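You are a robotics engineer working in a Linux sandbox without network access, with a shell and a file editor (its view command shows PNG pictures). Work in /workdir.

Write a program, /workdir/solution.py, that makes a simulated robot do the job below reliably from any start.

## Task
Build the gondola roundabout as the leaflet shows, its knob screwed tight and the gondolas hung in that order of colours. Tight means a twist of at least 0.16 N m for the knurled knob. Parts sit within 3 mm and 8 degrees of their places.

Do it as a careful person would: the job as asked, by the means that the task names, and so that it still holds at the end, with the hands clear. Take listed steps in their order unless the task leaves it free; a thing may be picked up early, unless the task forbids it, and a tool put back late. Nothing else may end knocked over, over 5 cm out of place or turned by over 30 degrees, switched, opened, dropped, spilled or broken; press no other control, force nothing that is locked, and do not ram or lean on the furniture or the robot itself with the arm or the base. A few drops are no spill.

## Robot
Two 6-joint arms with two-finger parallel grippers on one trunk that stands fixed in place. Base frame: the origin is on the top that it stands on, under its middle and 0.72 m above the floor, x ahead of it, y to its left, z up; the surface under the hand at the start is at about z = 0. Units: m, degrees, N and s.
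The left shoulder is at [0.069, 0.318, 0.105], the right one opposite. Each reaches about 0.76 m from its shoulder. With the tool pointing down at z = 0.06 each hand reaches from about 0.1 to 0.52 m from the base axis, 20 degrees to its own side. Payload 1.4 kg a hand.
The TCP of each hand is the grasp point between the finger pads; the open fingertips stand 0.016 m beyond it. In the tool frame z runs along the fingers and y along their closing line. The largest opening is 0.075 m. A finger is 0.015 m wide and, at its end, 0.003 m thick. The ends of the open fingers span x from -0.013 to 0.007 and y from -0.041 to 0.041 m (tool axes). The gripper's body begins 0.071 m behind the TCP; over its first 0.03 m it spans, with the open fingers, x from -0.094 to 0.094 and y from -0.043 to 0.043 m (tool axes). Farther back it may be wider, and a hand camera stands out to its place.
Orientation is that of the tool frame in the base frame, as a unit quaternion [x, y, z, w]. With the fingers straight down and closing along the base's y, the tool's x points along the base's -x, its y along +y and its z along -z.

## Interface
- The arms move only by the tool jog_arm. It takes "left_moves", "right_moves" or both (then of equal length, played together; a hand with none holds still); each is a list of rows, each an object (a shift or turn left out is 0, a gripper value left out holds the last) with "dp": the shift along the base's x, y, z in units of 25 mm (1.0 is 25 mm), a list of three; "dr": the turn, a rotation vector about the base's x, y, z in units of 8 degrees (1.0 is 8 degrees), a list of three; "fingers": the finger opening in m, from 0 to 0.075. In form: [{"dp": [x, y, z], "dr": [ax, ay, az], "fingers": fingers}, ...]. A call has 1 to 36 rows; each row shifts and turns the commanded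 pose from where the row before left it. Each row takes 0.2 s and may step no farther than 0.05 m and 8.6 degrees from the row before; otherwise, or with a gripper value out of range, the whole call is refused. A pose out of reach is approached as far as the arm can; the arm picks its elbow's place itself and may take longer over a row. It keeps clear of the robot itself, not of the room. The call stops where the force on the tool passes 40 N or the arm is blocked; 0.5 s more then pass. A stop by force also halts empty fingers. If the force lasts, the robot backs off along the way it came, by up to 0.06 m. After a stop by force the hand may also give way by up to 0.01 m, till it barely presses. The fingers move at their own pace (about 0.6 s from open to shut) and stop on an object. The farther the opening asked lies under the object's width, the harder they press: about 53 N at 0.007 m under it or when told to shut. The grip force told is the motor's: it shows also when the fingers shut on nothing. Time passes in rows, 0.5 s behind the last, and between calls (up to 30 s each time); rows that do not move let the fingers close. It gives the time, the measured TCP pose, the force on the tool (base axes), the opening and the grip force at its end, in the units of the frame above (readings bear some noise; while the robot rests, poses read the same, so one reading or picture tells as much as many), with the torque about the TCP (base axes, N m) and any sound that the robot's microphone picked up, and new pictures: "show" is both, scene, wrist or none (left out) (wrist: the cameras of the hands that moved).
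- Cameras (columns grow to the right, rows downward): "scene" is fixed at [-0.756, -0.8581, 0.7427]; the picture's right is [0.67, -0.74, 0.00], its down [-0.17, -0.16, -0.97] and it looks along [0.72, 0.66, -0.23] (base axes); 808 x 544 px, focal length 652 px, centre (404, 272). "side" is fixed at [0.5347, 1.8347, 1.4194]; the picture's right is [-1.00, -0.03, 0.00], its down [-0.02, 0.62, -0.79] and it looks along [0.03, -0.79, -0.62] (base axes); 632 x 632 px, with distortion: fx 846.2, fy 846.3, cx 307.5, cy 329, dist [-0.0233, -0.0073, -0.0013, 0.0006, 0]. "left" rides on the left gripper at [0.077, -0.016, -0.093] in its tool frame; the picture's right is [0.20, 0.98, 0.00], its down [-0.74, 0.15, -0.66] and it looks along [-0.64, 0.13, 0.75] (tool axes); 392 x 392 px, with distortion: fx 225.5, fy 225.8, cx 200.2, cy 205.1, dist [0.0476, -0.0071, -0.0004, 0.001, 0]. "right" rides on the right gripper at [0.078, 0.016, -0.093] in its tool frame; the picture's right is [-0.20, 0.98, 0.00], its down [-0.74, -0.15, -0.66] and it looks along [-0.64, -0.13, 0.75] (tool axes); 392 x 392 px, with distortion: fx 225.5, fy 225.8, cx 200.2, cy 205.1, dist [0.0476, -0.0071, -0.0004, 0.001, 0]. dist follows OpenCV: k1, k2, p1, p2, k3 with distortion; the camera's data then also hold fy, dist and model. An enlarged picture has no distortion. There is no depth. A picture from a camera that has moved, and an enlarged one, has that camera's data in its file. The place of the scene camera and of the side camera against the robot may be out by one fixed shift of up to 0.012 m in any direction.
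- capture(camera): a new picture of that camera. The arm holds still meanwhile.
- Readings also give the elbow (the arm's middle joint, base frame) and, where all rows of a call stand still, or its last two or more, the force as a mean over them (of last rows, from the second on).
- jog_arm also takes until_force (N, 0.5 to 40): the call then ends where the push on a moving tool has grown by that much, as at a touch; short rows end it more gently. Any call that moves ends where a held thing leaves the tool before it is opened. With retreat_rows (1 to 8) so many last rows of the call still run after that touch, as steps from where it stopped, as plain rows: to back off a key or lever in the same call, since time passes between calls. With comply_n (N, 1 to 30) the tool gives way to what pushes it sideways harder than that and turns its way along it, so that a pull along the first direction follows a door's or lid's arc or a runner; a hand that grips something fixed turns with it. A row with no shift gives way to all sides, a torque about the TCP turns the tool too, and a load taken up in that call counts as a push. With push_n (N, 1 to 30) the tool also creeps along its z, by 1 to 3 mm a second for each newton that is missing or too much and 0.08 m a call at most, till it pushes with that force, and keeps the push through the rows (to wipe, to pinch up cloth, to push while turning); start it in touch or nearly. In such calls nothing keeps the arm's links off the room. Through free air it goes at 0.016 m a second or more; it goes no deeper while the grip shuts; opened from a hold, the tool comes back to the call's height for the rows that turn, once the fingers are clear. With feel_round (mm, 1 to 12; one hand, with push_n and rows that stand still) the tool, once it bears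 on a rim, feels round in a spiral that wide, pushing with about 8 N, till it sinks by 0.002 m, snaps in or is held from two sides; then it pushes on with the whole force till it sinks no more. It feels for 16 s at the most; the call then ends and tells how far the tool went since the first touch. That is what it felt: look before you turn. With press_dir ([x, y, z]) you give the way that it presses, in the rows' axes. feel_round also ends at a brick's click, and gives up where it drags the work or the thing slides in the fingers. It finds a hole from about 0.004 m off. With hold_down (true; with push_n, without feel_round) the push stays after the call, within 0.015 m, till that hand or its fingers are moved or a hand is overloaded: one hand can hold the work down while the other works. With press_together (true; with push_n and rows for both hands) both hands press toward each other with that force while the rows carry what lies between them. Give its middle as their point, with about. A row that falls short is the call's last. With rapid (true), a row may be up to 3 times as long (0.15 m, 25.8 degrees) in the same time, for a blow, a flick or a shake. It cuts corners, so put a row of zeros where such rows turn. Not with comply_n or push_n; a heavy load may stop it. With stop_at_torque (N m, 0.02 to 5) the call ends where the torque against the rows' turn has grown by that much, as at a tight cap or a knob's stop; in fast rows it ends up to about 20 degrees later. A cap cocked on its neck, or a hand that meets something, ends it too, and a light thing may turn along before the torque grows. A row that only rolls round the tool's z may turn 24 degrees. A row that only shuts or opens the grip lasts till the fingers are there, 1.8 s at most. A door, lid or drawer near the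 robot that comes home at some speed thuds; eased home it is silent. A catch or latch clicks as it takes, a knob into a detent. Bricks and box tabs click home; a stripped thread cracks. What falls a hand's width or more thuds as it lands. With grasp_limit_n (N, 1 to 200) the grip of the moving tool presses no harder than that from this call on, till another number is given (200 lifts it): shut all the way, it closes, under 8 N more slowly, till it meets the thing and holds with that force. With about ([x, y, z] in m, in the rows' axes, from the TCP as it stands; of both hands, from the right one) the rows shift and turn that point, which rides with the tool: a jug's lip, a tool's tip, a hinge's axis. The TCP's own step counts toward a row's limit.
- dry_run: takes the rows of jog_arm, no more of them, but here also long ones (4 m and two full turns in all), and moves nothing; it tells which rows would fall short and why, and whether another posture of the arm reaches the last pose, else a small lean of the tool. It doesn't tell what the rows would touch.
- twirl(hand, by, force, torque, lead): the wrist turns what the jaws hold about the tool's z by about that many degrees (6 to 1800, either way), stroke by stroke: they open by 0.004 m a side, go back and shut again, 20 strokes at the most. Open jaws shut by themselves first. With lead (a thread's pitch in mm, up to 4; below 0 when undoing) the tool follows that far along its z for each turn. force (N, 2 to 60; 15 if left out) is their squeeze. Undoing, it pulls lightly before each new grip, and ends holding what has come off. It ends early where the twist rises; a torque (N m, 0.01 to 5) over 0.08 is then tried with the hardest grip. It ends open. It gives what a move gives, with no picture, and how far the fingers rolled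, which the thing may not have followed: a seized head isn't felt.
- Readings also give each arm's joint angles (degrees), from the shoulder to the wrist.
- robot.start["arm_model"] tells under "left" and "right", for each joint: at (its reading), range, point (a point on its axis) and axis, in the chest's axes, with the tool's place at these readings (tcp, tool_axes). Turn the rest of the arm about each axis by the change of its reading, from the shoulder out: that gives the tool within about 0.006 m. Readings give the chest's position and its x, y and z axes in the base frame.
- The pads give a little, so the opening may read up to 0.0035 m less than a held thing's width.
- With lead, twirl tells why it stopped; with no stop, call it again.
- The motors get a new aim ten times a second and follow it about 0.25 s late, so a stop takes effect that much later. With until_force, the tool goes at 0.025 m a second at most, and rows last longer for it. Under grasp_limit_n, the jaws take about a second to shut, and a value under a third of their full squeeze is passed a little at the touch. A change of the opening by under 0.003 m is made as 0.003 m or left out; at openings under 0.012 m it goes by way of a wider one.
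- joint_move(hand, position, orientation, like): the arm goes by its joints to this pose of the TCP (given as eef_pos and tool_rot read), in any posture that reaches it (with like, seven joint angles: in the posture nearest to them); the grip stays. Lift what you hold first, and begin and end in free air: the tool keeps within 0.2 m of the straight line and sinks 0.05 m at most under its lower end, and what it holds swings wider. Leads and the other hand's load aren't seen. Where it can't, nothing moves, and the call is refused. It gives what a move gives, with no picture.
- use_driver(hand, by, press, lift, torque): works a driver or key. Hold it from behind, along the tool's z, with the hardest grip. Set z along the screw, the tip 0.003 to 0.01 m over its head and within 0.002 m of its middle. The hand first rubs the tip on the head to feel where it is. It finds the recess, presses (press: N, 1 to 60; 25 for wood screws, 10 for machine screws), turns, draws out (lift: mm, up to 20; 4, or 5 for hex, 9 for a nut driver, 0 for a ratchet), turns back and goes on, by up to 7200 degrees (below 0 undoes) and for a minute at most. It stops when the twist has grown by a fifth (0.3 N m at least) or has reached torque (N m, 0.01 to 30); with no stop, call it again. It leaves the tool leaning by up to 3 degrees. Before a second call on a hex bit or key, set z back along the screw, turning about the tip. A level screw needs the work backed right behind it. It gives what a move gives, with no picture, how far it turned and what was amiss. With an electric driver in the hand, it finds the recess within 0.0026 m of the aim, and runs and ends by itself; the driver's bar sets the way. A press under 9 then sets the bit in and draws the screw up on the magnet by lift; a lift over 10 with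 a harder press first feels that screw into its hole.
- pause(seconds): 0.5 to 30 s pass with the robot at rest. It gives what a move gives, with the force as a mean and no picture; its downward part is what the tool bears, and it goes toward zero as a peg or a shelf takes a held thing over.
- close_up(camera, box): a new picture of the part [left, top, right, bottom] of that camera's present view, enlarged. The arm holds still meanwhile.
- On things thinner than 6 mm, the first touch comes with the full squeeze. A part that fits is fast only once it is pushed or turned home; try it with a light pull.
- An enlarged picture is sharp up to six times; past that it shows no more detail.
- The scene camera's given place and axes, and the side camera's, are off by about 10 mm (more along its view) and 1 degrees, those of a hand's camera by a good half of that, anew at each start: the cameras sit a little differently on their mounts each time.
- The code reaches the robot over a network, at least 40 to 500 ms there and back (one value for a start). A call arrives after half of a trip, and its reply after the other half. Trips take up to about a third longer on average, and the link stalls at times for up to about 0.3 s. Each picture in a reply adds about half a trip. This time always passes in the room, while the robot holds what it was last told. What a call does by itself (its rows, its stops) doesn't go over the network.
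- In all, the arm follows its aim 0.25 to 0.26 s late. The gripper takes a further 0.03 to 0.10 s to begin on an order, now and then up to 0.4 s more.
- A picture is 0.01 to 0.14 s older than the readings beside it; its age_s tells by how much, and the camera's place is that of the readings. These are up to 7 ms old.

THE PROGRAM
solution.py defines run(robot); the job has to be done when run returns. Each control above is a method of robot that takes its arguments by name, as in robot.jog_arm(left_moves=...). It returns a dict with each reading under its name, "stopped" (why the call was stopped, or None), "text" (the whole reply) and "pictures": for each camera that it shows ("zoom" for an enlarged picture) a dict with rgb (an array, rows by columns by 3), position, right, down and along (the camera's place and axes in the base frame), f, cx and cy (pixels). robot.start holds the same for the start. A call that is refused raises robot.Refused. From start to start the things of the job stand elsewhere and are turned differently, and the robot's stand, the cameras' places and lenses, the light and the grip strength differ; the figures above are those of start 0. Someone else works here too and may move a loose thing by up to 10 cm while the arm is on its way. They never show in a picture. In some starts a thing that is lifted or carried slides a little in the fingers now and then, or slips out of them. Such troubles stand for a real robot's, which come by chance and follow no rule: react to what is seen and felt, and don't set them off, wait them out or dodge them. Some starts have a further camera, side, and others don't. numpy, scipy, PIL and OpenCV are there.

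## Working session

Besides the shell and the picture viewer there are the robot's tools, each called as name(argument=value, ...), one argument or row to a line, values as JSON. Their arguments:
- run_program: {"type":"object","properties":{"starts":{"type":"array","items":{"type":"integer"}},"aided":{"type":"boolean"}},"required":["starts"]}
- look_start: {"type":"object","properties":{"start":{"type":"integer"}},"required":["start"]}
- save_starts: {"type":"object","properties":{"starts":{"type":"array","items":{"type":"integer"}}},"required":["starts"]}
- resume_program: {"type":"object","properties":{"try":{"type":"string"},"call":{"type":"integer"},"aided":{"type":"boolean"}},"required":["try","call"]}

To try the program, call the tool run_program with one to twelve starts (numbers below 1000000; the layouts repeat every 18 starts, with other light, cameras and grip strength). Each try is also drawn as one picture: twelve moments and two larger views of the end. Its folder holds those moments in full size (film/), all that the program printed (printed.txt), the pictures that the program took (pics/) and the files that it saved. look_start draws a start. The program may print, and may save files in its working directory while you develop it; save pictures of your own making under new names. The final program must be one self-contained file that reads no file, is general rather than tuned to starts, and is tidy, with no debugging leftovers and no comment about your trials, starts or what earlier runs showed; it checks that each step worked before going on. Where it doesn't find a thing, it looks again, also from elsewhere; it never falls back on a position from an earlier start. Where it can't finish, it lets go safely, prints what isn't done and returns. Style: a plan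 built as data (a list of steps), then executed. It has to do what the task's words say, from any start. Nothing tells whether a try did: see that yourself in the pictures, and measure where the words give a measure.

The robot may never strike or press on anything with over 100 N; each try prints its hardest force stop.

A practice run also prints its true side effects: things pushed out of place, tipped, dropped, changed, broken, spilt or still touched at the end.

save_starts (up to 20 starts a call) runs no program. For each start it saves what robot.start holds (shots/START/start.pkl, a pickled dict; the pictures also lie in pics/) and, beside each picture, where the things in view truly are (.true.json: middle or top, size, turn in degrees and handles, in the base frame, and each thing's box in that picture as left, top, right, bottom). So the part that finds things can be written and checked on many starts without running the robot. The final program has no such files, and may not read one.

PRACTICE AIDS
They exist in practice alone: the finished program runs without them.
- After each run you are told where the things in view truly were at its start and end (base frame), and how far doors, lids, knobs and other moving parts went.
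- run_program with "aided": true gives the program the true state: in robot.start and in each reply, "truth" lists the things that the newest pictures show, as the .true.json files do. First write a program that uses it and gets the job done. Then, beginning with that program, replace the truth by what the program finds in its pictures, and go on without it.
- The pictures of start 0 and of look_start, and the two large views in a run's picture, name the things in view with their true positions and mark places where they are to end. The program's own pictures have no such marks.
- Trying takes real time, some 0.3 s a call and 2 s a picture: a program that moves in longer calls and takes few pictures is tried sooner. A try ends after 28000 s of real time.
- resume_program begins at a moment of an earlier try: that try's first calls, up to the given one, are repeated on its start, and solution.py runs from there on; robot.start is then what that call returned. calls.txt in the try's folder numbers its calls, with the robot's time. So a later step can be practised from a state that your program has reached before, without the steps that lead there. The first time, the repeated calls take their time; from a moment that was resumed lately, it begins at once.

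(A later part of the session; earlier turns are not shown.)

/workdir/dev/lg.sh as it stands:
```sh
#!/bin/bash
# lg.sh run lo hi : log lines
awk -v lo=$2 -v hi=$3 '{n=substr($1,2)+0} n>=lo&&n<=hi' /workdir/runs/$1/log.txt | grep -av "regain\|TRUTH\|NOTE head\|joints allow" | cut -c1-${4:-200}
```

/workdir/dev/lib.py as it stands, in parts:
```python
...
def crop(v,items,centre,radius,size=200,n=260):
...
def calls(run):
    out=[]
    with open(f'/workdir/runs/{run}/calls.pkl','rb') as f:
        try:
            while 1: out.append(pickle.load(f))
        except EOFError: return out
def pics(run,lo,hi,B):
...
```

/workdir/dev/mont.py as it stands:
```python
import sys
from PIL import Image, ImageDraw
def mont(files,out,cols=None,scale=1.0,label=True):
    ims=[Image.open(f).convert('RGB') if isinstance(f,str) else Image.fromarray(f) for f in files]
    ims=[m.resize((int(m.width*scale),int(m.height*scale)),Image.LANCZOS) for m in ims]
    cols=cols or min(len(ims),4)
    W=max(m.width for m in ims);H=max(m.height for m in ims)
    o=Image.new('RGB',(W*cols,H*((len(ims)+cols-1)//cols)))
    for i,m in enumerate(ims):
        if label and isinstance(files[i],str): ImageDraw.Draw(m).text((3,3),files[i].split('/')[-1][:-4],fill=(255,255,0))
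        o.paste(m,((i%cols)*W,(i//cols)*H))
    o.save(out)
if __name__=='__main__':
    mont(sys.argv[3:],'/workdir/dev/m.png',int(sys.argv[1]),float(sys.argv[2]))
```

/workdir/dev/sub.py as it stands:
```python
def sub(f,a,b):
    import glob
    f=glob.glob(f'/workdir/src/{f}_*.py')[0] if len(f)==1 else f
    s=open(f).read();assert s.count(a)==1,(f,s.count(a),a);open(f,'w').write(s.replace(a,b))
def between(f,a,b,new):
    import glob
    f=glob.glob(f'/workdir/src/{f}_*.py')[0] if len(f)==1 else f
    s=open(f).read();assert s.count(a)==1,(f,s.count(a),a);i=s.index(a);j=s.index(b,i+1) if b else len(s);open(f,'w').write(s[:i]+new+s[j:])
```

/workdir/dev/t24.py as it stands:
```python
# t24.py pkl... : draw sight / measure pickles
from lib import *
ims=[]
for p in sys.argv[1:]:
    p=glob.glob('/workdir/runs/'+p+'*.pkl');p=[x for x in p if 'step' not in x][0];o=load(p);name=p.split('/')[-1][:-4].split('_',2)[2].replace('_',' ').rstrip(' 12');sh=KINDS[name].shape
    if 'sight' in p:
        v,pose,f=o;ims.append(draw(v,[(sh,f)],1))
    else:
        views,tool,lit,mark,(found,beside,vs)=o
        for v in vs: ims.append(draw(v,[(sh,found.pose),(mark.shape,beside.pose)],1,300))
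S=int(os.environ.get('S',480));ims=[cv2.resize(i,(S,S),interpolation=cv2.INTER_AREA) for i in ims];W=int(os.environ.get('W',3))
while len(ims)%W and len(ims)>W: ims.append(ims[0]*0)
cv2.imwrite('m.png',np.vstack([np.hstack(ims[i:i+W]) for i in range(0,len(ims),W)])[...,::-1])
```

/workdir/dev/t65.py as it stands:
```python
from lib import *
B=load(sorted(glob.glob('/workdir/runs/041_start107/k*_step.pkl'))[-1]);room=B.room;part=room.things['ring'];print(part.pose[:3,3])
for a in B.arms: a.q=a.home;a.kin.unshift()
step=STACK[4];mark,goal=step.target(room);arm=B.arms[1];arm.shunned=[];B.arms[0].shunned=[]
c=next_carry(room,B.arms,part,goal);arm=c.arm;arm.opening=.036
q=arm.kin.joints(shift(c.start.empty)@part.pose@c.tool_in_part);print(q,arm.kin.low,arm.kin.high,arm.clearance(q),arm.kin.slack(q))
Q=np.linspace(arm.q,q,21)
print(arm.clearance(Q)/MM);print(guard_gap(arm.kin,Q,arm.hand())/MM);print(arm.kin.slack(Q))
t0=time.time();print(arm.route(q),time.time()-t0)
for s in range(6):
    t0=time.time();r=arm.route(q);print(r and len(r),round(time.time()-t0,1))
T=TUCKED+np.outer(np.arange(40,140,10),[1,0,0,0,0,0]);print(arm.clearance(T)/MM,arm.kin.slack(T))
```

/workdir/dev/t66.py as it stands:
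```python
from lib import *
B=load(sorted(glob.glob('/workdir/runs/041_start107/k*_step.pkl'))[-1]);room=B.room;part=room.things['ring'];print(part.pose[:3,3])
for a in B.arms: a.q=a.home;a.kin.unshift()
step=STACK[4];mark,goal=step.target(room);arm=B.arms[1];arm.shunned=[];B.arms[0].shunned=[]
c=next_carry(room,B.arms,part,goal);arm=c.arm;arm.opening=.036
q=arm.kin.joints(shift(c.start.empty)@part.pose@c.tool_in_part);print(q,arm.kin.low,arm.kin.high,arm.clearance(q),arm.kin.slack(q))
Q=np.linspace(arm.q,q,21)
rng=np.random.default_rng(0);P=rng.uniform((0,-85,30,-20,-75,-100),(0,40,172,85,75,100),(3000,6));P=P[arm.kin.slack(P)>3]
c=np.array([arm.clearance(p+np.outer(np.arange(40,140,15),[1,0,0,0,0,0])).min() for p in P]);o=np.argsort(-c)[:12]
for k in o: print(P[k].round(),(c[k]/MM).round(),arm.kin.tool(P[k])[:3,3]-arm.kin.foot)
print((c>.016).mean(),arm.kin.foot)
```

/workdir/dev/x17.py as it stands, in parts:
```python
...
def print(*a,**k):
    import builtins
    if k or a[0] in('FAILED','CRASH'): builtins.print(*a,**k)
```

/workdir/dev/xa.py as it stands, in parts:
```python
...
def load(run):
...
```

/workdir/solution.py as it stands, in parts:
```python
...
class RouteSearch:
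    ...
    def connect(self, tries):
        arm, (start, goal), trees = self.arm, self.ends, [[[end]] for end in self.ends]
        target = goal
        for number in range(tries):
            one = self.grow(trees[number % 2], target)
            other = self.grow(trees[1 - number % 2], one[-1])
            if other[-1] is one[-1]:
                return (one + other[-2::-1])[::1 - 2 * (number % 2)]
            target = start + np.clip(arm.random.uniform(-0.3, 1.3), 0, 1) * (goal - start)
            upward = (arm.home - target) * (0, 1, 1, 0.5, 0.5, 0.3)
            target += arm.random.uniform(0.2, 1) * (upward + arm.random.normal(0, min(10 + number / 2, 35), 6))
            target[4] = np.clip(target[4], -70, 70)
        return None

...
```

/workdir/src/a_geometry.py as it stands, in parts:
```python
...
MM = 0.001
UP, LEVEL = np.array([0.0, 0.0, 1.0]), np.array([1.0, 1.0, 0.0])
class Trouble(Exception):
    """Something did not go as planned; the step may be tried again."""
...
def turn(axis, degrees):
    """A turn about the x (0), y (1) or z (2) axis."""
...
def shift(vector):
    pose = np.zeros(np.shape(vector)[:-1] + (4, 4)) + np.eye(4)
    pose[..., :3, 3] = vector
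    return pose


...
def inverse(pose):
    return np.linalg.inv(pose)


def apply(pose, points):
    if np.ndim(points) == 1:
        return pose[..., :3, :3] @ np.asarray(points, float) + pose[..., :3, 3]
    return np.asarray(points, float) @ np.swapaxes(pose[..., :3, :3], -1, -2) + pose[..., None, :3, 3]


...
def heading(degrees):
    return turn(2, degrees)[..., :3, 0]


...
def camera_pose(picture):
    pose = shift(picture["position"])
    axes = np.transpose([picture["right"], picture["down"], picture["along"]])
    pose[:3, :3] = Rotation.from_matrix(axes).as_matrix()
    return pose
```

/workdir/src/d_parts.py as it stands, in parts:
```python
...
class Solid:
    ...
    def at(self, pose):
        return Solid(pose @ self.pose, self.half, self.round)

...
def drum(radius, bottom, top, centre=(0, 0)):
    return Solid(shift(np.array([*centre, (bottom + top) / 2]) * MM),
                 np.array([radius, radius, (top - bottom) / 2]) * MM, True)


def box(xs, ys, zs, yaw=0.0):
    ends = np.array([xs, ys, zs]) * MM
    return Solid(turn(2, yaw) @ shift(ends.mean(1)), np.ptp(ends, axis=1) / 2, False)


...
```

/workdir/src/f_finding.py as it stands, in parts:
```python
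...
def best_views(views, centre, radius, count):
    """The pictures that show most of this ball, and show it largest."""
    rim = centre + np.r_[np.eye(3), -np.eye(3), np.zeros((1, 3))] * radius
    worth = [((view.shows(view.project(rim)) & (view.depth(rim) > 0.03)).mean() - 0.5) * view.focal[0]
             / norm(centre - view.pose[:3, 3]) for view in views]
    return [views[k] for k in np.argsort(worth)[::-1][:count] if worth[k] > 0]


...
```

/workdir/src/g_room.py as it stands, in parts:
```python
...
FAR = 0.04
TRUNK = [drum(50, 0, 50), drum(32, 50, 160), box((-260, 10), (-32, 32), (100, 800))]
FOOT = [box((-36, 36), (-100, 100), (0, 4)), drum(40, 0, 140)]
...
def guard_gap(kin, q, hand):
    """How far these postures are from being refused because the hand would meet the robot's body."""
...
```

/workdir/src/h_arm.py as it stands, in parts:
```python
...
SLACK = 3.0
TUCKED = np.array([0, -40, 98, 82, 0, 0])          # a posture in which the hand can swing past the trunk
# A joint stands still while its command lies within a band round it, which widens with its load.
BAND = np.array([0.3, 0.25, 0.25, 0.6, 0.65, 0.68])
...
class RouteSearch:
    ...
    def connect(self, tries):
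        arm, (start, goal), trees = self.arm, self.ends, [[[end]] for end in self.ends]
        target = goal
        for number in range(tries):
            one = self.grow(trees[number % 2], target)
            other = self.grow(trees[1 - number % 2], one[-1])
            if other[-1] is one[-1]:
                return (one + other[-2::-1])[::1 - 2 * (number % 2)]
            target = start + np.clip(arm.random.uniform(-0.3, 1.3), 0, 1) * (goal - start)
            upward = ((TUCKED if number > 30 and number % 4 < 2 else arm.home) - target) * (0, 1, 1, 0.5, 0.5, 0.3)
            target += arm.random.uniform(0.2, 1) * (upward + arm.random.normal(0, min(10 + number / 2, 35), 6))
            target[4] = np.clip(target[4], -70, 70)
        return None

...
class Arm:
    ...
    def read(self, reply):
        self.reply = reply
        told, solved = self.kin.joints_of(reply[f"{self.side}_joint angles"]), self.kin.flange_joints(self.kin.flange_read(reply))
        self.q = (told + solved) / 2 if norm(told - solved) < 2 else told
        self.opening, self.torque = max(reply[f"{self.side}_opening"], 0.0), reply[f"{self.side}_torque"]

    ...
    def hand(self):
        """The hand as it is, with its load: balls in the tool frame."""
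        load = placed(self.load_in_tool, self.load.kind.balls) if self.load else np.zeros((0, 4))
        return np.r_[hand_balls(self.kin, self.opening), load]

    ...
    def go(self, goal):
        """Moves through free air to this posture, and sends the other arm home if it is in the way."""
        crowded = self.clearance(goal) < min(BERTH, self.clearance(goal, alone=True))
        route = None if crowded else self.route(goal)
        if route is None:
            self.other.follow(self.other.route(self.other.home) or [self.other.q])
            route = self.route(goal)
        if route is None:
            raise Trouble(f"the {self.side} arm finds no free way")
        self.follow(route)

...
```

View /workdir/start0/pics/000_scene.png

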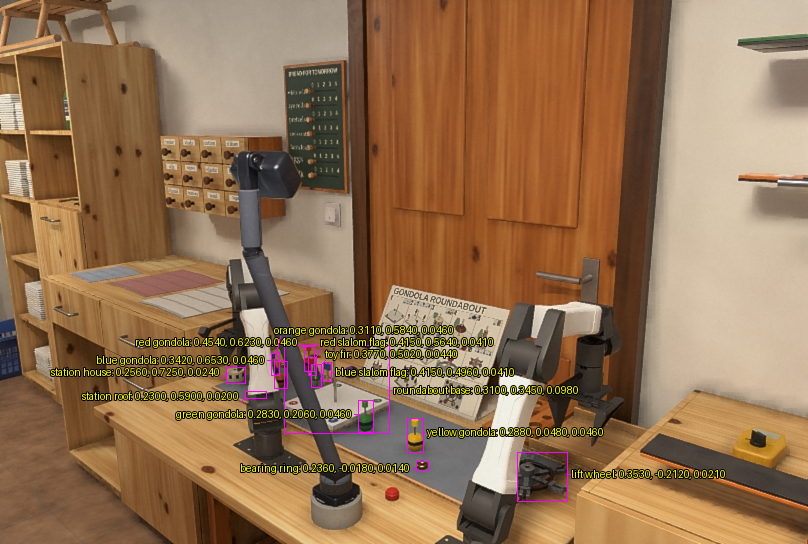

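```bash
cd /workdir/dev && cat > t67.py <<'EOF'
from lib import *
NEW=[drum(56, 0, 50), drum(44, 50, 125), drum(30, 0, 520).at(shift((0.008, 0, 0.09)) @ turn(1, -19)), box((-215, -115), (-32, 32), (500, 800)), box((-215,-30),(-70,70),(625,800))]
ims=[]
for s in (0,3,7):
    st=pickle.load(open(f'/workdir/shots/{s}/start.pkl','rb'));p=st['pictures']['scene'];C=camera_pose(p);im=np.ascontiguousarray(p['rgb']).astype(np.uint8).copy()
    for so in NEW:
        P=so.corners if not so.round else apply(so.pose,np.concatenate([heading(np.arange(0,360,20))*so.half[0]+UP*z*so.half[2] for z in(-1,1)]))
        L=apply(inverse(C),P);u=(L[:,:2]/L[:,2:]*p['f']+[p['cx'],p['cy']]).astype(np.int32);cv2.polylines(im,[cv2.convexHull(u)],True,(0,255,255),1)
    L=apply(inverse(C),np.array([-.08,0,.3]));c=int(L[0]/L[2]*p['f']+p['cx']);im=im[:,max(c-140,0):c+140];ims.append(cv2.resize(im,(im.shape[1]*540//im.shape[0],540)))
cv2.imwrite('m.png',np.hstack(ims)[...,::-1])
EOF
python t67.py
```

```text
(no output)
```

View /workdir/dev/m.png

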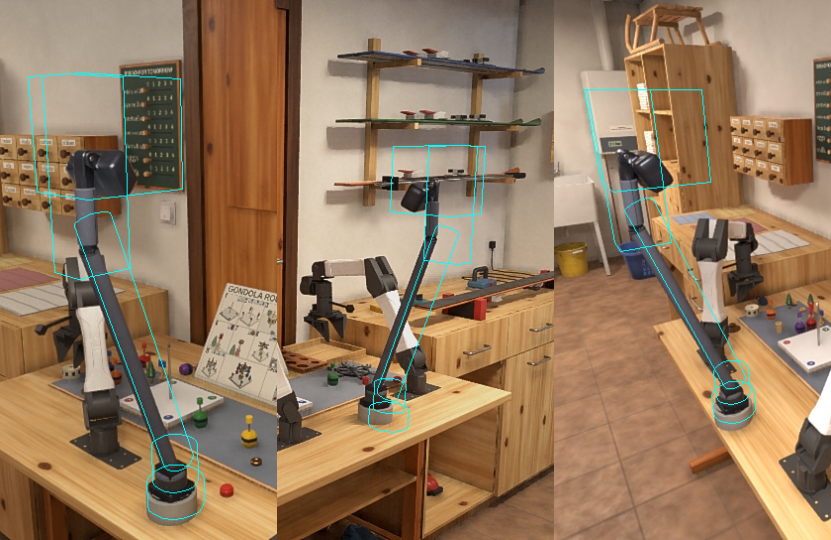

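```bash
cd /workdir/dev && python - <<'EOF'
from sub import *
sub('g','''TRUNK = [drum(50, 0, 50), drum(32, 50, 160), box((-260, 10), (-32, 32), (100, 800))]''','''TRUNK = [drum(50, 0, 50), drum(32, 50, 160), drum(32, 0, 520).at(shift((-0.003, 0, 0.09)) @ turn(1, -20)),
         box((-230, -50), (-60, 60), (540, 750))]''')
EOF
python t65.py | tail -8;python t66.py | tail -13
```

```text
[array([-98.548,  18.864,  78.151,  61.104, -42.345,  76.708]), array([-97.769,  25.462,  81.207,  62.109, -39.322,  77.503]), array([-96.423,  31.116,  81.5  ,  60.798, -44.685,  81.484])] 1.501704454421997
2 1.2
3 0.5
3 1.0
4 1.4
2 1.8
3 1.3
[40. 40. 40. 40. 40. 40. 40. 40. 40. 40.] [6. 6. 6. 6. 6. 6. 6. 6. 6. 6.]
[  0. -35. 150.  -2.  34. -91.] 40.0 [0.327 0.058 0.081]
[  0. -17.  47.  48. -61.  91.] 40.0 [ 0.193 -0.119  0.541]
[  0.  27.  42. -12.  51.  59.] 40.0 [0.471 0.15  0.443]
[  0. -38. 127. -17.  32.   7.] 40.0 [0.306 0.093 0.296]
[  0.   7.  84.   7.  19. -61.] 40.0 [0.529 0.019 0.264]
[  0.  -8. 113.  13. -68.  79.] 40.0 [ 0.383 -0.136  0.16 ]
[ 0. 17. 71. 64. 48. 23.] 40.0 [0.379 0.134 0.151]
[  0. -47. 149.  -3.  51.  88.] 40.0 [0.208 0.157 0.165]
[ 0. -8. 55.  2. 19. 20.] 40.0 [0.311 0.07  0.587]
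[  0.   7.  34.  30. -40. -24.] 40.0 [ 0.351 -0.12   0.512]
[  0.  31.  55.  62. -36. -50.] 40.0 [ 0.468 -0.125  0.122]
[  0. -19.  70.  49. -28. -93.] 40.0 [ 0.277 -0.114  0.422]
0.5794655414908579 [0.06  0.3   0.105]
```

```bash
cd /workdir/dev && sed -i 's/c=next_carry(room,B.arms,part,goal)/c=Chooser(room,B.arms[1:],part).carry_aside()/' t65.py && python t65.py | tail -8 | cut -c1-150; echo; sed -i 's/^t0=time.time();print(arm.route/import lib;lib.TUCKED=arm.home\n&/' t65.py; python t65.py | tail -8 | cut -c1-150
```

```text
None 4.9646923542022705
None 5.2
None 5.3
None 5.3
None 5.3
None 5.4
None 5.5
[-36.206 -48.97  -56.646 -56.479 -56.32  -56.175 -56.048 -55.942 -55.862 -48.967] [6. 6. 6. 6. 6. 6. 6. 6. 6. 6.]

None 5.675046443939209
None 5.8
None 5.8
None 5.5
None 5.7
None 5.5
None 5.5
[-36.206 -48.97  -56.646 -56.479 -56.32  -56.175 -56.048 -55.942 -55.862 -48.967] [6. 6. 6. 6. 6. 6. 6. 6. 6. 6.]
```

```bash
cd /workdir; dev/lg.sh 041_start112 640 730 190 | grep -av "stock"; dev/lg.sh 041_start100 850 932 190 | grep -av stock; grep -n "def roof_kind" -A8 src/d_parts.py;  grep -n "def knob_kind" -A8 src/d_parts.py
```

```text
[640 t1463 c92] inspect house 0.588 0.849 0.527 [0. 0. 0.] [np.float64(-0.43), np.float64(-0.41)]
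[640 t1463 c92]   off [-0.173  0.655 -0.013] [ 0.018  0.073 -0.001]
[640 t1463 c92] ===== SlideOnMast(name='roof', height=51, yaw=0) 0
[640 t1463 c92] carry roof left grip 0 tilt 30 cost 2.551 0.804 (array([0.315, 0.141, 0.151]), array([0.004, 0.   , 1.   ]))
[645 t1475 c92] sight roof 0.84 0.871 0.952 1.11 [-0.39, 1.14, -0.88] mm [0.07, 0.56, 0.0] deg
[646 t1478 c92] down [0.69, 0.37, 0.68] mm [0.0, -0.26, 0.2] deg 0.035
[648 t1481 c92] gripped 0.022 0.024 50.3 [1.43, 1.87, 2.4] mm [0.27, -0.47, 0.22] deg
[651 t1486 c92] DROP roof [0.249 0.381 0.072] 0.652
[653 t1489 c92] TROUBLE the roof was dropped for the test
[653 t1489 c92] ===== SlideOnMast(name='roof', height=51, yaw=0) 1
[717 t1652 c96] doubt roof 0.711 [0.248 0.381 0.015]
[728 t1675 c98] examine [0.248 0.381 0.015] (0.57, np.float64(1.0), array([0.248, 0.38 , 0.015])) (0.7, np.float64(159.0), array([0.248, 0.383, 0.   ]))
[728 t1675 c98] found roof (0.7, array([0.248, 0.381, 0.006]), np.float64(159.0))
[728 t1675 c98] carry roof left grip 0 tilt -150 cost inf inf (array([0.316, 0.141, 0.151]), array([0.003, 0.001, 1.   ]))
[728 t1675 c98] carry roof left grip 0 tilt -150 cost inf inf (array([0.316, 0.141, 0.151]), array([0.003, 0.001, 1.   ]))
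[728 t1675 c98] TROUBLE the roof could not be gripped where it was
[728 t1675 c98] ===== SlideOnMast(name='roof', height=51, yaw=0) 2
[850 t1723 c119] down [2.0, 0.75, 2.18] mm [0.09, -0.42, -0.11] deg 0.035
[852 t1725 c119] gripped 0.023 0.024 59.6 [2.62, 1.19, 2.96] mm [-0.0, -0.29, -0.05] deg
[855 t1734 c119] DROP roof [0.362 0.203 0.215] 0.396
[856 t1736 c119] NOTE heard thud
[857 t1736 c119] TROUBLE the roof was dropped for the test
[857 t1736 c119] ===== SlideOnMast(name='roof', height=51, yaw=0) 1
[920 t1862 c123] doubt roof 0.745 [0.412 0.35  0.014]
[931 t1884 c126] examine [0.412 0.35  0.014] (0.53, np.float64(1.0), array([0.412, 0.349, 0.015])) (0.8, np.float64(164.0), array([ 0.414,  0.349, -0.001]))
[931 t1884 c126] found roof (0.8, array([0.413, 0.349, 0.005]), np.float64(164.0))
[931 t1884 c126] carry roof left grip 0 tilt -150 cost inf inf (array([0.362, 0.198, 0.151]), array([ 0.005, -0.002,  1.   ]))
[931 t1884 c126] carry roof left grip 0 tilt -150 cost inf inf (array([0.362, 0.198, 0.151]), array([ 0.005, -0.002,  1.   ]))
[931 t1884 c126] TROUBLE the roof could not be gripped where it was
[931 t1884 c126] ===== SlideOnMast(name='roof', height=51, yaw=0) 2
153:def roof_kind():
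154-    profile = [(4.7, 0), (29, 0), (29, 3), (12, 12), (12, 21.2), (11.2, 22), (5.5, 22), (4.7, 21.2, "any"), (4.7, 0)]
155-    return Kind(Shape(lathe(profile, "brown")), "brown", [drum(29, 0, 6), drum(22, 0, 10), drum(12, 0, 22)],
156-                29, 22, grips=((20.5, 24),))
157-
158-
159-def knob_kind():
160-    profile = [(0, 0, "any"), (4, 0, "red"), (14.8, 0), (14.8, 12), (13.8, 12.3), (11.8, 18), (0, 18.5)]
161-    return Kind(Shape(lathe(profile, "red", play=0.25)), "red", [drum(15, 0, 18)], 15, 18,
159:def knob_kind():
160-    profile = [(0, 0, "any"), (4, 0, "red"), (14.8, 0), (14.8, 12), (13.8, 12.3), (11.8, 18), (0, 18.5)]
161-    return Kind(Shape(lathe(profile, "red", play=0.25)), "red", [drum(15, 0, 18)], 15, 18,
162-                lying=(90, 14.5), grips=((11, 29.5),))
163-
164-
165-FLAG_THICKNESS = 9
166-
167-
```

```bash
cd /workdir/dev && python - <<'EOF'
from sub import *
sub('h','''TUCKED = np.array([0, -40, 98, 82, 0, 0])          # a posture in which the hand can swing past the trunk
''','')
sub('h','upward = ((TUCKED if number > 30 and number % 4 < 2 else arm.home) - target)','upward = (arm.home - target)')
sub('h','''        if route is None:
            raise Trouble(f"the {self.side} arm finds''','''        if route is None:
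            self.shunned.append(goal)
            raise Trouble(f"the {self.side} arm finds''')
EOF
sed -i 's/c=next_carry(room,B.arms,part,goal)/c=Chooser(room,B.arms[1:],part).carry_aside()/' t66.py; python t66.py | tail -13; grep -n "def balls" -A16 ../src/d_parts.py;  grep -n "balls" ../src/[cd]*.py
```

```text
[  0.   0.  34. -17. -68.  64.] 36.0 [ 0.188 -0.136  0.656]
[  0.  -4.  38.  85. -75.  44.] 31.0 [ 0.202 -0.151  0.395]
[  0.  -6.  34. -12.  23.  48.] 28.0 [0.151 0.1   0.697]
[  0.  -7.  37. -17.   1. -50.] 25.0 [ 0.149 -0.024  0.727]
[  0.  -9.  38.  41. -56.  -3.] 20.0 [ 0.222 -0.136  0.508]
[  0. -10.  38.  44. -30. -87.] 18.0 [ 0.227 -0.119  0.551]
[  0.  -8.  37.  34. -42. -47.] 17.0 [ 0.229 -0.132  0.546]
[  0.  -8. 148.  62.  61.  76.] 17.0 [0.139 0.165 0.007]
[  0.  -3. 141.  81.  44.  75.] 17.0 [ 0.105  0.145 -0.   ]
[  0.  -3.  32. -14. -72.  15.] 15.0 [ 0.153 -0.15   0.628]
[  0. -12.  45.  85.  23.  -8.] 12.0 [0.225 0.063 0.341]
[  0. -12.  47.  78.  28.  65.] 11.0 [0.238 0.114 0.384]
0.004219409282700422 [ 0.06  -0.3    0.105]
81:    def balls(self):
82-        """Small balls spread evenly over its surface."""
83-        points = np.r_[self.shape.edges[:, 0], self.shape.edges.mean(1)]
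84-        chosen = points[:1]
85-        while len(chosen) < 60:
86-            chosen = np.r_[chosen, [points[cdist(points, chosen).min(1).argmax()]]]
87-        return np.c_[chosen, np.zeros(len(chosen))]
88-
89-
90-PLATE_TOP, MAST_TOP, SOCKET_DEPTH, SOCKET_OFFSET = 21, 178, 12, 78
91-SOCKETS = {"near right": (-1, -1, "blue"), "near left": (-1, 1, "red"),
92-           "far right": (1, -1, "green"), "far left": (1, 1, "green")}
93-PLATE = box((-100, 100), (-100, 100), (0, PLATE_TOP))
94-GRAZE = 8 * MM    # how much nearer than the rest of the arm the fingertips and the load may come to what parts rest on
95-
96-
97-def base_kind():
../src/d_parts.py:81:    def balls(self):
../src/d_parts.py:82:        """Small balls spread evenly over its surface."""
```

```bash
cd /workdir; dev/lg.sh 041_start101 160 560 190 | grep -av "stock\|carry"; python - <<'EOF'
import glob,cv2,numpy as np
f=sorted(glob.glob('runs/041_start101/film/*'));print(f[-3:])
EOF
```

```text
[161 t406 c34] DROP blue flag [0.31  0.156 0.178] 15.917
[162 t408 c34] NOTE heard thud
[163 t409 c34] TROUBLE the blue flag was dropped for the test
[163 t409 c34] ===== Plug(name='blue flag', socket='near right') 1
[231 t562 c40] doubt fir 1 0.349 [0.354 0.56  0.047]
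[242 t588 c43] examine [0.354 0.56  0.047] (0.54, np.float64(0.0), array([0.353, 0.56 , 0.049])) (0.56, np.float64(0.0), array([0.353, 0.56 , 0.049]))
[242 t588 c43] found fir 1 (0.54, array([0.353, 0.56 , 0.009]), np.float64(0.0))
[242 t588 c45] doubt fir 2 0.202 [0.493 0.563 0.012]
[253 t616 c49] examine [0.493 0.563 0.012] (0.31, np.float64(103.0), array([0.492, 0.563, 0.012])) (0.3, np.float64(103.0), array([0.491, 0.563, 0.013]))
[253 t616 c49] found fir 2 (0.31, array([0.454, 0.571, 0.021]), np.float64(103.0))
[253 t616 c50] doubt blue flag 0.137 [0.18  0.115 0.036]
[266 t649 c58] examine [0.18  0.115 0.036] None None
[266 t649 c59] found blue flag None
[331 t819 c64] doubt blue flag 0.154 [0.181 0.116 0.032]
[342 t843 c73] examine [0.181 0.116 0.032] None None
[342 t843 c74] found blue flag None
[342 t843 c164] doubt blue flag 0.315 [0.281 0.586 0.005]
[353 t900 c173] examine [0.281 0.586 0.005] None (0.37, np.float64(95.0), array([ 0.269,  0.581, -0.003]))
[353 t900 c173] found blue flag (0.37, array([0.217, 0.58 , 0.002]), np.float64(95.0))
[353 t900 c174] TROUBLE the blue flag could not be gripped where it was
[353 t900 c174] ===== Plug(name='blue flag', socket='near right') 2
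[416 t1055 c179] doubt fir 1 0.301 [0.352 0.558 0.05 ]
[427 t1080 c181] examine [0.352 0.558 0.05 ] (0.57, np.float64(0.0), array([0.353, 0.56 , 0.049])) (0.57, np.float64(1.0), array([0.353, 0.56 , 0.049]))
[427 t1080 c181] found fir 1 (0.57, array([0.353, 0.56 , 0.009]), np.float64(0.0))
[427 t1080 c183] doubt fir 2 0.289 [0.49  0.563 0.014]
[438 t1107 c186] examine [0.49  0.563 0.014] (0.3, np.float64(103.0), array([0.492, 0.563, 0.012])) (0.31, np.float64(103.0), array([0.492, 0.563, 0.012]))
[438 t1107 c186] found fir 2 (0.3, array([0.453, 0.571, 0.021]), np.float64(103.0))
[438 t1107 c187] found blue flag None
[500 t1255 c192] doubt blue flag 0.161 [0.182 0.115 0.029]
[510 t1277 c199] examine [0.182 0.115 0.029] None None
[510 t1277 c201] found blue flag None
[510 t1277 c264] doubt blue flag 0.236 [0.258 0.571 0.028]
[521 t1334 c271] examine [0.258 0.571 0.028] None (0.26, np.float64(82.0), array([0.27 , 0.583, 0.01 ]))
[521 t1334 c333] doubt blue flag 0.178 [0.181 0.115 0.03 ]
[533 t1392 c340] examine [0.181 0.115 0.03 ] None None
[540 t1415 c341] inspect blue flag 0.03 0.956 2.096 [ 0.  0. -0.] [np.float64(-0.43), np.float64(-0.41)]
[546 t1427 c341] inspect blue flag 0.031 0.975 2.123 [ 0.  0. -0.] [np.float64(-0.41), np.float64(-0.56)]
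[553 t1440 c342] inspect blue flag 0.031 0.951 2.369 [ 0. -0.  0.] [np.float64(-0.41), np.float64(-0.43)]
[553 t1440 c342] TROUBLE the blue flag is not in its place
[553 t1440 c342] ===== Plug(name='blue flag', socket='near right') 3
['runs/041_start101/film/09_3556s.png', 'runs/041_start101/film/10_4166s.png', 'runs/041_start101/film/11_4643s.png']
```

```bash
cd /workdir/dev; cat > t68.py <<'EOF'
# t68.py run step-call lo hi x y z radius : crops round a place
from lib import *
run=sys.argv[1];n,lo,hi=map(int,sys.argv[2:5]);p=np.array(list(map(float,sys.argv[5:8])));r=float(sys.argv[8])
B=load(f'/workdir/runs/{run}/k{n:04d}_step.pkl');V=pics(run,lo,hi,B)
cv2.imwrite('m.png',np.hstack([crop(v,[],p,r,300) for v in best_views(V,p,.03,5)])[...,::-1])
EOF
python t68.py 041_start101 163 163 331 .27 .2 .06 .08
```

```text
(no output)
```

View /workdir/dev/m.png

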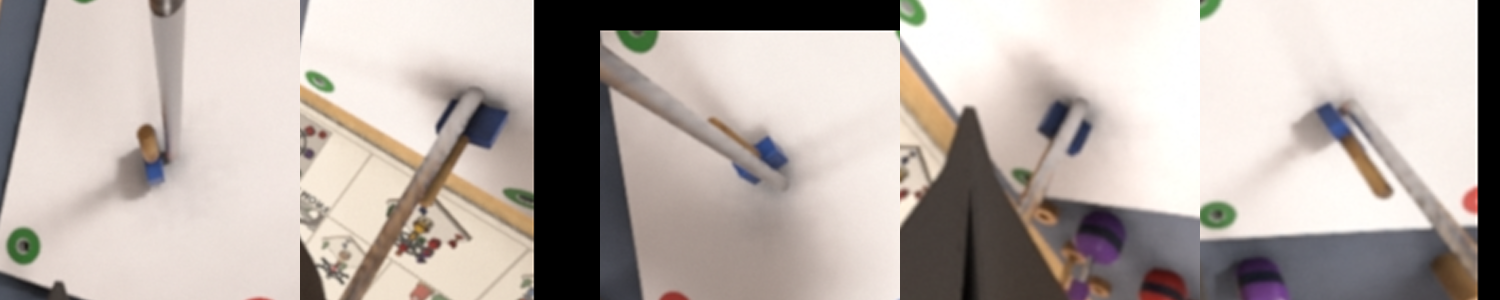

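```bash
cd /workdir; dev/lg.sh 041_start103 300 800 170 | grep -av "stock\|measure\|doubt\|down\|NOTE" | cut -d' ' -f1,4- | head -120
```

```text
[300 gripped 0.025 0.026 55.8 [-0.34, 0.08, 0.05] mm [-0.05, -0.46, -0.15] deg
[303 DROP red flag [0.314 0.238 0.161] 5.345
[305 TROUBLE the red flag was dropped for the test
[305 ===== Plug(name='red flag', socket='near left') 1
[376 examine [0.36  0.546 0.04 ] (0.51, np.float64(0.0), array([0.359, 0.544, 0.042])) (0.52, np.float64(1.0), array([0.359, 0.544, 0.042]))
[376 found fir 2 (0.51, array([0.359, 0.544, 0.002]), np.float64(0.0))
[376 found red flag None
[431 found red flag None
[442 examine [0.246 0.265 0.012] (0.48, np.float64(92.0), array([0.247, 0.266, 0.013])) (0.46, np.float64(81.0), array([0.247, 0.265, 0.013]))
[442 found red flag (0.48, array([0.298, 0.27 , 0.015]), np.float64(92.0))
[442 carry red flag left grip 0 tilt -150 cost inf inf (array([0.228, 0.222, 0.018]), array([ 0.004, -0.   ,  1.   ]))
[442 carry red flag left grip 1 tilt -90 cost 42.433 4.36 (array([ 0.288, -0.056,  0.013]), array([-0.866,  0.5  ,  0.   ]))
[442 carry red flag left grip 1 tilt -90 cost 42.433 4.36 (array([ 0.288, -0.056,  0.013]), array([-0.866,  0.5  ,  0.   ]))
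[442 carry red flag left grip 1 tilt -78 cost 43.862 5.216 (array([ 0.276, -0.068,  0.013]), array([-0.5  ,  0.866,  0.   ]))
[442 carry red flag left grip 0 tilt -150 cost inf inf (array([0.228, 0.222, 0.018]), array([ 0.004, -0.   ,  1.   ]))
[442 carry red gondola left grip 0 tilt 36 cost 5.05 0.671 (array([ 0.25 , -0.05 ,  0.009]), array([0., 0., 1.]))
[446 sight red gondola 0.805 0.805 1.0 1.32 [0.37, -0.75, 0.71] mm [-0.24, -0.35, -0.0] deg
[448 gripped 0.014 0.016 56.5 [0.12, 0.17, 0.51] mm [-0.04, -0.04, -0.15] deg
[451 DROP red gondola [0.274 0.284 0.09 ] 0.886
[453 TROUBLE the red gondola was dropped for the test
[453 ===== Plug(name='red flag', socket='near left') 2
[529 examine [0.263 0.332 0.024] (0.66, np.float64(90.0), array([0.264, 0.332, 0.023])) (0.68, np.float64(89.0), array([0.264, 0.332, 0.023]))
[529 found red gondola (0.66, array([0.266, 0.305, 0.023]), np.float64(90.0))
[529 carry red flag left grip 1 tilt -78 cost 49.123 10.642 (array([ 0.276, -0.068,  0.013]), array([-0.5  ,  0.866,  0.   ]))
[529 carry red flag left grip 1 tilt -90 cost 45.527 7.62 (array([ 0.288, -0.056,  0.013]), array([-0.866,  0.5  ,  0.   ]))
[534 sight red flag 0.857 0.875 0.972 0.978 [1.49, 0.57, -0.45] mm [-0.59, 0.71, -0.35] deg
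[542 gripped 0.007 0.008 56.1 [-0.44, -1.01, 4.8] mm [-0.3, 0.08, -0.04] deg
[551 carry red flag left grip 0 tilt -48 cost 29.216 6.444 (array([0.228, 0.222, 0.018]), array([ 0.003, -0.   ,  1.   ]))
[551 carry red flag left grip 0 tilt -48 cost 29.216 6.444 (array([0.228, 0.222, 0.018]), array([ 0.003, -0.   ,  1.   ]))
[555 sight red flag 0.798 0.8 0.997 1.048 [1.39, 1.14, -0.48] mm [-0.19, -0.01, 0.34] deg
[563 gripped 0.025 0.026 55.9 [-1.5, 1.23, 5.09] mm [0.4, 0.24, -0.06] deg
[571   miss [ -3.697 -11.23   18.234] 5.554
[574   miss [ -3.522 -10.731   3.491] 4.679
[577   miss [ -3.161 -10.103   3.518] 4.589
[580   miss [ -3.134 -10.338   3.889] 5.131
[583   miss [-2.989 -8.869  2.836] 5.132
[586   miss [ -2.816 -10.507   4.811] 5.87
[589   miss [ -3.739 -11.116   3.508] 5.723
[592   miss [ -3.557 -12.989   5.758] 5.745
[595   miss [ -3.643 -12.39    5.011] 6.007
[598   miss [ -3.79  -12.738   6.15 ] 6.645
[599 RETRY the red flag could not be lined up
[604   miss [ -5.796 -24.544  25.852] 11.458
[607   miss [ -5.669 -16.407   6.227] 6.581
[610   miss [ -4.652 -13.468   5.046] 5.718
[613   miss [ -4.425 -13.381   5.334] 5.944
[616   miss [ -4.357 -13.07    5.236] 6.601
[619   miss [ -4.313 -13.585   5.792] 6.497
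[622   miss [ -3.827 -12.385   5.124] 6.482
[625   miss [ -4.002 -12.955   5.523] 6.682
[628   miss [ -4.123 -13.522   5.518] 6.838
[631   miss [ -4.271 -14.243   6.11 ] 6.823
[632 RETRY the red flag could not be lined up
[637   miss [ -9.356 -38.073  29.68 ] 17.176
[640   miss [ -3.307 -13.783   5.101] 7.35
[643   miss [ -3.839 -14.637   6.193] 6.921
[646   miss [ -4.451 -15.214   7.339] 7.218
[649   miss [ -4.717 -14.375   6.301] 6.876
[652   miss [ -4.905 -13.197   4.833] 6.277
[655   miss [ -4.713 -14.287   6.247] 6.084
[658   miss [ -4.722 -12.813   4.977] 6.41
[661   miss [ -4.616 -13.797   6.166] 6.694
[664   miss [ -4.687 -14.057   6.306] 6.661
[665 RETRY the red flag could not be lined up
[671   miss [-12.711 -49.32   34.323] 23.486
[674   miss [ -1.593 -10.044   4.071] 6.644
[677   miss [ -1.811 -14.123   8.155] 6.877
[680   miss [ -2.556 -13.869   6.821] 6.385
[683   miss [ -3.215 -14.378   6.65 ] 7.093
[686   miss [ -3.264 -15.159   7.297] 6.561
[689   miss [ -3.365 -14.621   6.642] 6.501
[692   miss [ -3.489 -13.984   5.819] 7.001
[695   miss [ -3.696 -13.967   5.479] 6.434
[698   miss [ -3.819 -15.341   6.674] 6.817
[699 RETRY the red flag could not be lined up
[699 TROUBLE the red flag could not be lined up
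[699 ===== Plug(name='red flag', socket='near left') 3
[773 carry red flag left grip 0 tilt -48 cost 35.709 7.558 (array([0.228, 0.222, 0.018]), array([0.003, 0.   , 1.   ]))
[773 carry red flag left grip 0 tilt -48 cost 35.709 7.558 (array([0.228, 0.222, 0.018]), array([0.003, 0.   , 1.   ]))
[778 sight red flag 0.819 0.822 0.994 1.028 [-0.64, 0.05, -0.91] mm [0.26, 0.17, -0.14] deg
[786 gripped 0.025 0.026 56.4 [0.94, 1.48, 5.7] mm [-0.13, -0.29, 0.35] deg
[790 hindered None row 15 (row 15: the arm would meet the robot's body; short by 0.004 m and 3.0 degrees) 0.023
[791 TROUBLE the left arm was stopped: left hand out of reach, approached as far as the arm can
[791 FAILED Plug(name='red flag', socket='near left')
```

```bash
cd /workdir; dev/lg.sh 041_start103 563 610 230 | cut -d' ' -f1,4- | head -24; cd dev; W=4 S=380 python t24.py 041_start103/k0571 041_start103/k0577 041_start103/k0604 041_start103/k0671
```

```text
[563 gripped 0.025 0.026 55.9 [-1.5, 1.23, 5.09] mm [0.4, 0.24, -0.06] deg
[571 measure [(0.48, 0.18, 0.66), (0.86, 0.83, 0.89)] [-0.38, -0.51, 0.42] mm [0.54, -0.16, 0.33] deg [[2.0, -1.4, -0.9], [-0.4, -1.4, 0.3]] [ 0.  0. -0.]
[571   miss [ -3.697 -11.23   18.234] 5.554
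[574 measure [(0.87, 0.86, 0.86)] [-0.68, -1.19, -0.1] mm [-0.16, -0.0, -0.25] deg [[-0.0, 0.0, -0.0], [-0.8, -0.7, 0.1]] [ 0.  0. -0.]
[574   miss [ -3.522 -10.731   3.491] 4.679
[577 measure [(0.86, 0.83, 0.85)] [-0.14, -0.18, 0.04] mm [0.01, 0.02, 0.11] deg [[-0.0, 0.0, -0.0], [-0.1, -0.2, 0.0]] [ 0.  0. -0.]
[577   miss [ -3.161 -10.103   3.518] 4.589
[580 measure [(0.86, 0.84, 0.85)] [0.13, 0.0, 0.09] mm [-0.06, -0.05, -0.07] deg [[-0.0, 0.0, 0.0], [0.1, 0.1, -0.0]] [ 0.  0. -0.]
[580   miss [ -3.134 -10.338   3.889] 5.131
[583 measure [(0.87, 0.84, 0.84)] [0.28, 1.35, -0.26] mm [0.05, 0.0, 0.07] deg [[-0.0, 0.0, -0.0], [0.3, 0.7, -0.1]] [ 0.  0. -0.]
[583   miss [-2.989 -8.869  2.836] 5.132
[586 measure [(0.85, 0.82, 0.86)] [0.1, -0.21, 0.42] mm [-0.08, -0.02, -0.02] deg [[-0.0, 0.0, -0.0], [0.3, 0.2, -0.0]] [ 0.  0. -0.]
[586   miss [ -2.816 -10.507   4.811] 5.87
[589 measure [(0.87, 0.85, 0.85)] [0.1, 0.24, -0.33] mm [0.1, -0.02, 0.11] deg [[-0.0, 0.0, -0.0], [0.1, 0.1, -0.0]] [ 0.  0. -0.]
[589   miss [ -3.739 -11.116   3.508] 5.723
[592 measure [(0.85, 0.82, 0.88)] [-0.0, -0.63, 0.44] mm [-0.18, 0.01, -0.05] deg [[0.0, -0.0, -0.0], [-0.1, -0.5, 0.1]] [ 0.  0. -0.]
[592   miss [ -3.557 -12.989   5.758] 5.745
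[595 measure [(0.86, 0.82, 0.86)] [0.05, 0.36, -0.25] mm [0.13, 0.06, 0.01] deg [[-0.0, 0.0, -0.0], [0.0, 0.3, -0.1]] [0. 0. 0.]
[595   miss [ -3.643 -12.39    5.011] 6.007
[598 measure [(0.86, 0.83, 0.87)] [0.05, 0.23, -0.04] mm [-0.06, -0.01, -0.04] deg [[-0.0, -0.0, 0.0], [0.1, 0.1, -0.0]] [0. 0. 0.]
[598   miss [ -3.79  -12.738   6.15 ] 6.645
[599 RETRY the red flag could not be lined up
[604 measure [(0.61, 0.32, 0.36), (0.89, 0.83, 0.88)] [-0.77, -0.51, -0.36] mm [0.06, 0.06, 0.37] deg [[2.2, -0.1, -2.6], [-0.8, -0.9, 0.2]] [ 0.  0. -0.]
[604   miss [ -5.796 -24.544  25.852] 11.458
```

View /workdir/dev/m.png

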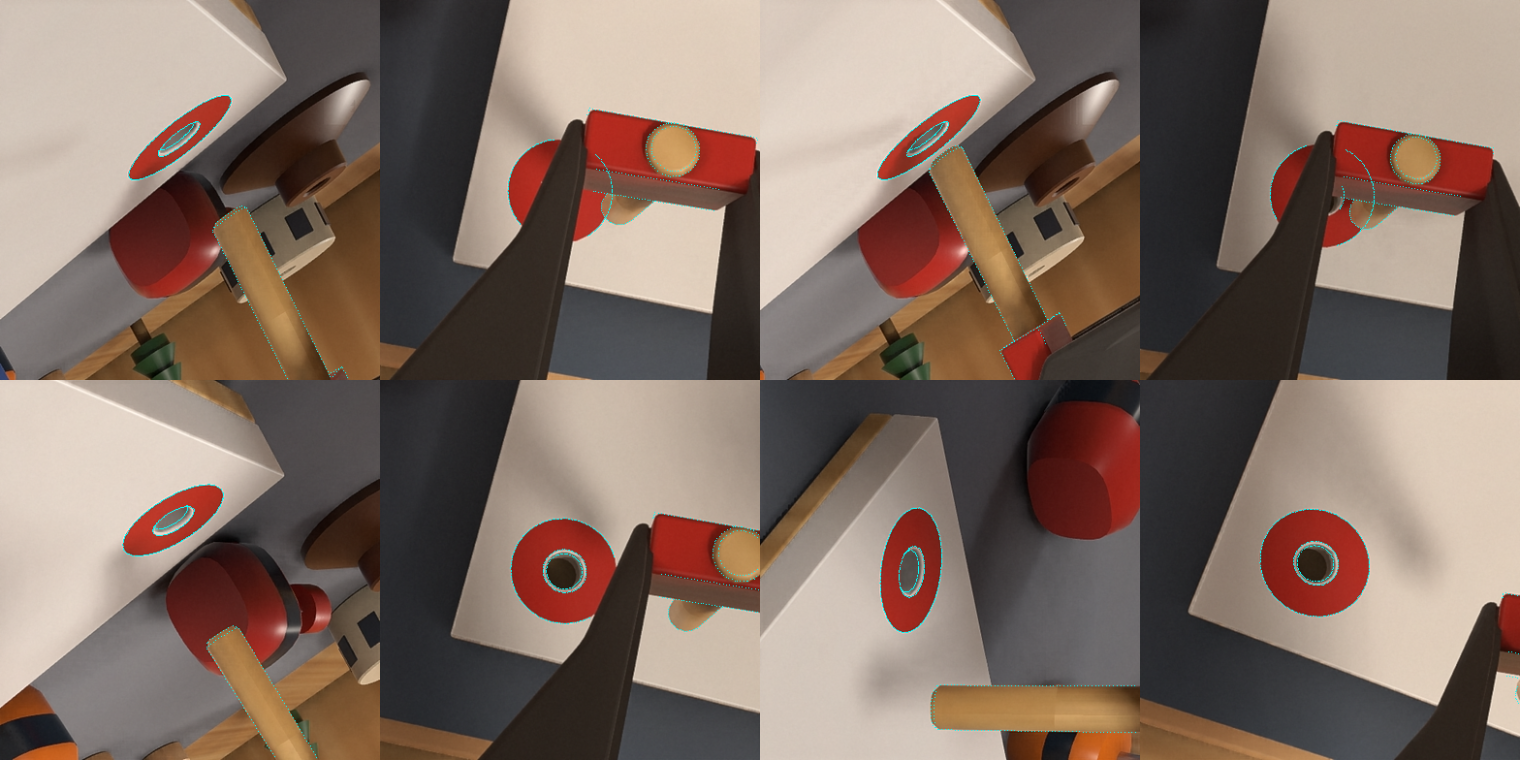

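```bash
cd /workdir; awk '{n=substr($1,2)+0} n>=549&&n<=572' runs/041_start103/log.txt | grep -a "regain\|NOTE\|hinder\|down" | cut -c1-220; cd dev; python - <<'EOF'
from lib import *
B=load('../runs/041_start103/k0453_step.pkl');a=B.arms[0]
for n,fn,k,r,aims in calls('041_start103'):
    if 552<=n<=578 and (('left_moves' in k) or k.get('hand')=='left'):
        a.read(r);print(n,fn,len(k.get('left_moves',[])),a.q.round(1),None if aims is None else (a.q-aims[-1]).round(1),(guard_gap(a.kin,a.q if aims is None else aims,a.hand()).min()/MM).round(),r['left_contact_force'],r['time_s'])
EOF
```

```text
[553 t1306 c126] regain left False [ 0.035 -0.02   0.138 -0.071  0.048 -0.015]
[556 t1313 c126] down [-1.78, 1.74, 4.73] mm [0.57, 0.33, -0.03] deg 0.037
[565 t1325 c126] regain left False [-0.005  0.001 -0.05   0.164 -0.013 -0.041]
[568 t1334 c126] regain right False [-0.034  0.074 -0.016 -0.053  0.151 -0.099]
552 jog_arm 1 [-59.8  29.4  79.8  57.7   0.1   1. ] [ 0.3  1.6  0.9 -0.4  0.3 -0.3] 40.0 [0.9, 1.1, -0.8] 1305.1
553 joint_move 0 [-59.8  29.4  80.   57.7   0.2   1. ] None 40.0 [0.2, 0.7, 0.6] 1306.0
554 jog_arm 16 [-60.1  -2.  128.5  10.2   1.    0.6] [-0.   1.  -0.6  0.9  0.4  0.1] 40.0 [0.9, -1.8, 0.2] 1309.9
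556 jog_arm 8 [-59.9   1.2 134.2   1.4   0.4   0.6] [-0.3 -1.4 -1.3  3.2  0.6 -0.3] 40.0 [-4.1, 5.0, 10.3] 1312.6
557 jog_arm 3 [-59.9   1.2 134.2   1.4   0.4   0.7] [-0.1 -0.9 -0.   1.2 -0.2  0. ] 40.0 [-2.8, 4.9, 8.4] 1313.9
558 jog_arm 3 [-59.9   1.1 134.1   1.5   0.5   0.6] [-0.1 -0.9 -0.1  1.3 -0.1 -0.1] 40.0 [-1.4, 3.1, 7.7] 1315.2
559 jog_arm 3 [-59.9   1.2 134.1   1.4   0.4   0.6] [-0.1 -0.9 -0.1  1.2 -0.2 -0. ] 40.0 [-2.4, 4.0, 7.5] 1316.6
560 jog_arm 3 [-59.9   1.2 134.1   1.4   0.5   0.6] [-0.1 -0.9 -0.1  1.2 -0.1 -0. ] 40.0 [-2.8, 5.0, 8.6] 1317.9
561 jog_arm 3 [-59.9   1.1 134.1   1.4   0.5   0.6] [-0.1 -1.  -0.1  1.2 -0.1 -0. ] 40.0 [-2.0, 3.6, 6.6] 1319.2
562 jog_arm 3 [-59.9   1.2 134.1   1.4   0.5   0.6] [-0.1 -0.9 -0.1  1.2 -0.2 -0. ] 40.0 [-1.5, 3.5, 6.7] 1320.5
563 jog_arm 1 [-59.9   1.2 134.2   1.2   0.4   0.6] [-0.1 -0.9 -0.   1.  -0.3  0. ] 40.0 [-0.1, 1.1, 0.9] 1321.7
564 jog_arm 6 [-59.9  -3.1 129.   11.2   0.4   0.7] [-0.1  0.7  1.5 -1.2  0.1 -0.1] 40.0 [0.7, -0.4, -1.4] 1323.6
565 joint_move 0 [-59.9  -3.1 129.   11.3   0.4   0.6] None 40.0 [0.0, 0.1, -0.3] 1324.7
566 jog_arm 12 [-70.  -21.2 111.9  42.2  18.1  38.3] [ 0.4  0.8  0.9 -0.8 -0.7 -0.8] 40.0 [0.4, 0.1, -0.9] 1327.8
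567 jog_arm 21 [-89.5 -44.4 152.5  68.4  47.5  87.4] [ 1.5  0.9 -2.8 -1.6 -2.6 -2.5] -1.0 [0.0, -1.2, 0.5] 1332.7
572 jog_arm 7 [-89.2 -45.1 156.2  64.8  47.6  89. ] [ 1.2  1.3 -2.7 -0.6 -2.4 -2.4] -1.0 [-0.6, 0.1, 1.5] 1342.7
575 jog_arm 5 [-88.9 -45.4 156.2  64.8  47.6  89.6] [ 1.1  1.2 -2.6 -1.6 -2.5 -2.2] 4.0 [-0.3, -0.9, -0.5] 1345.1
578 jog_arm 5 [-88.9 -45.6 156.2  64.8  47.6  89.2] [ 1.   1.3 -2.7 -1.6 -2.5 -2.9] 4.0 [0.0, -0.3, 0.4] 1347.5
```

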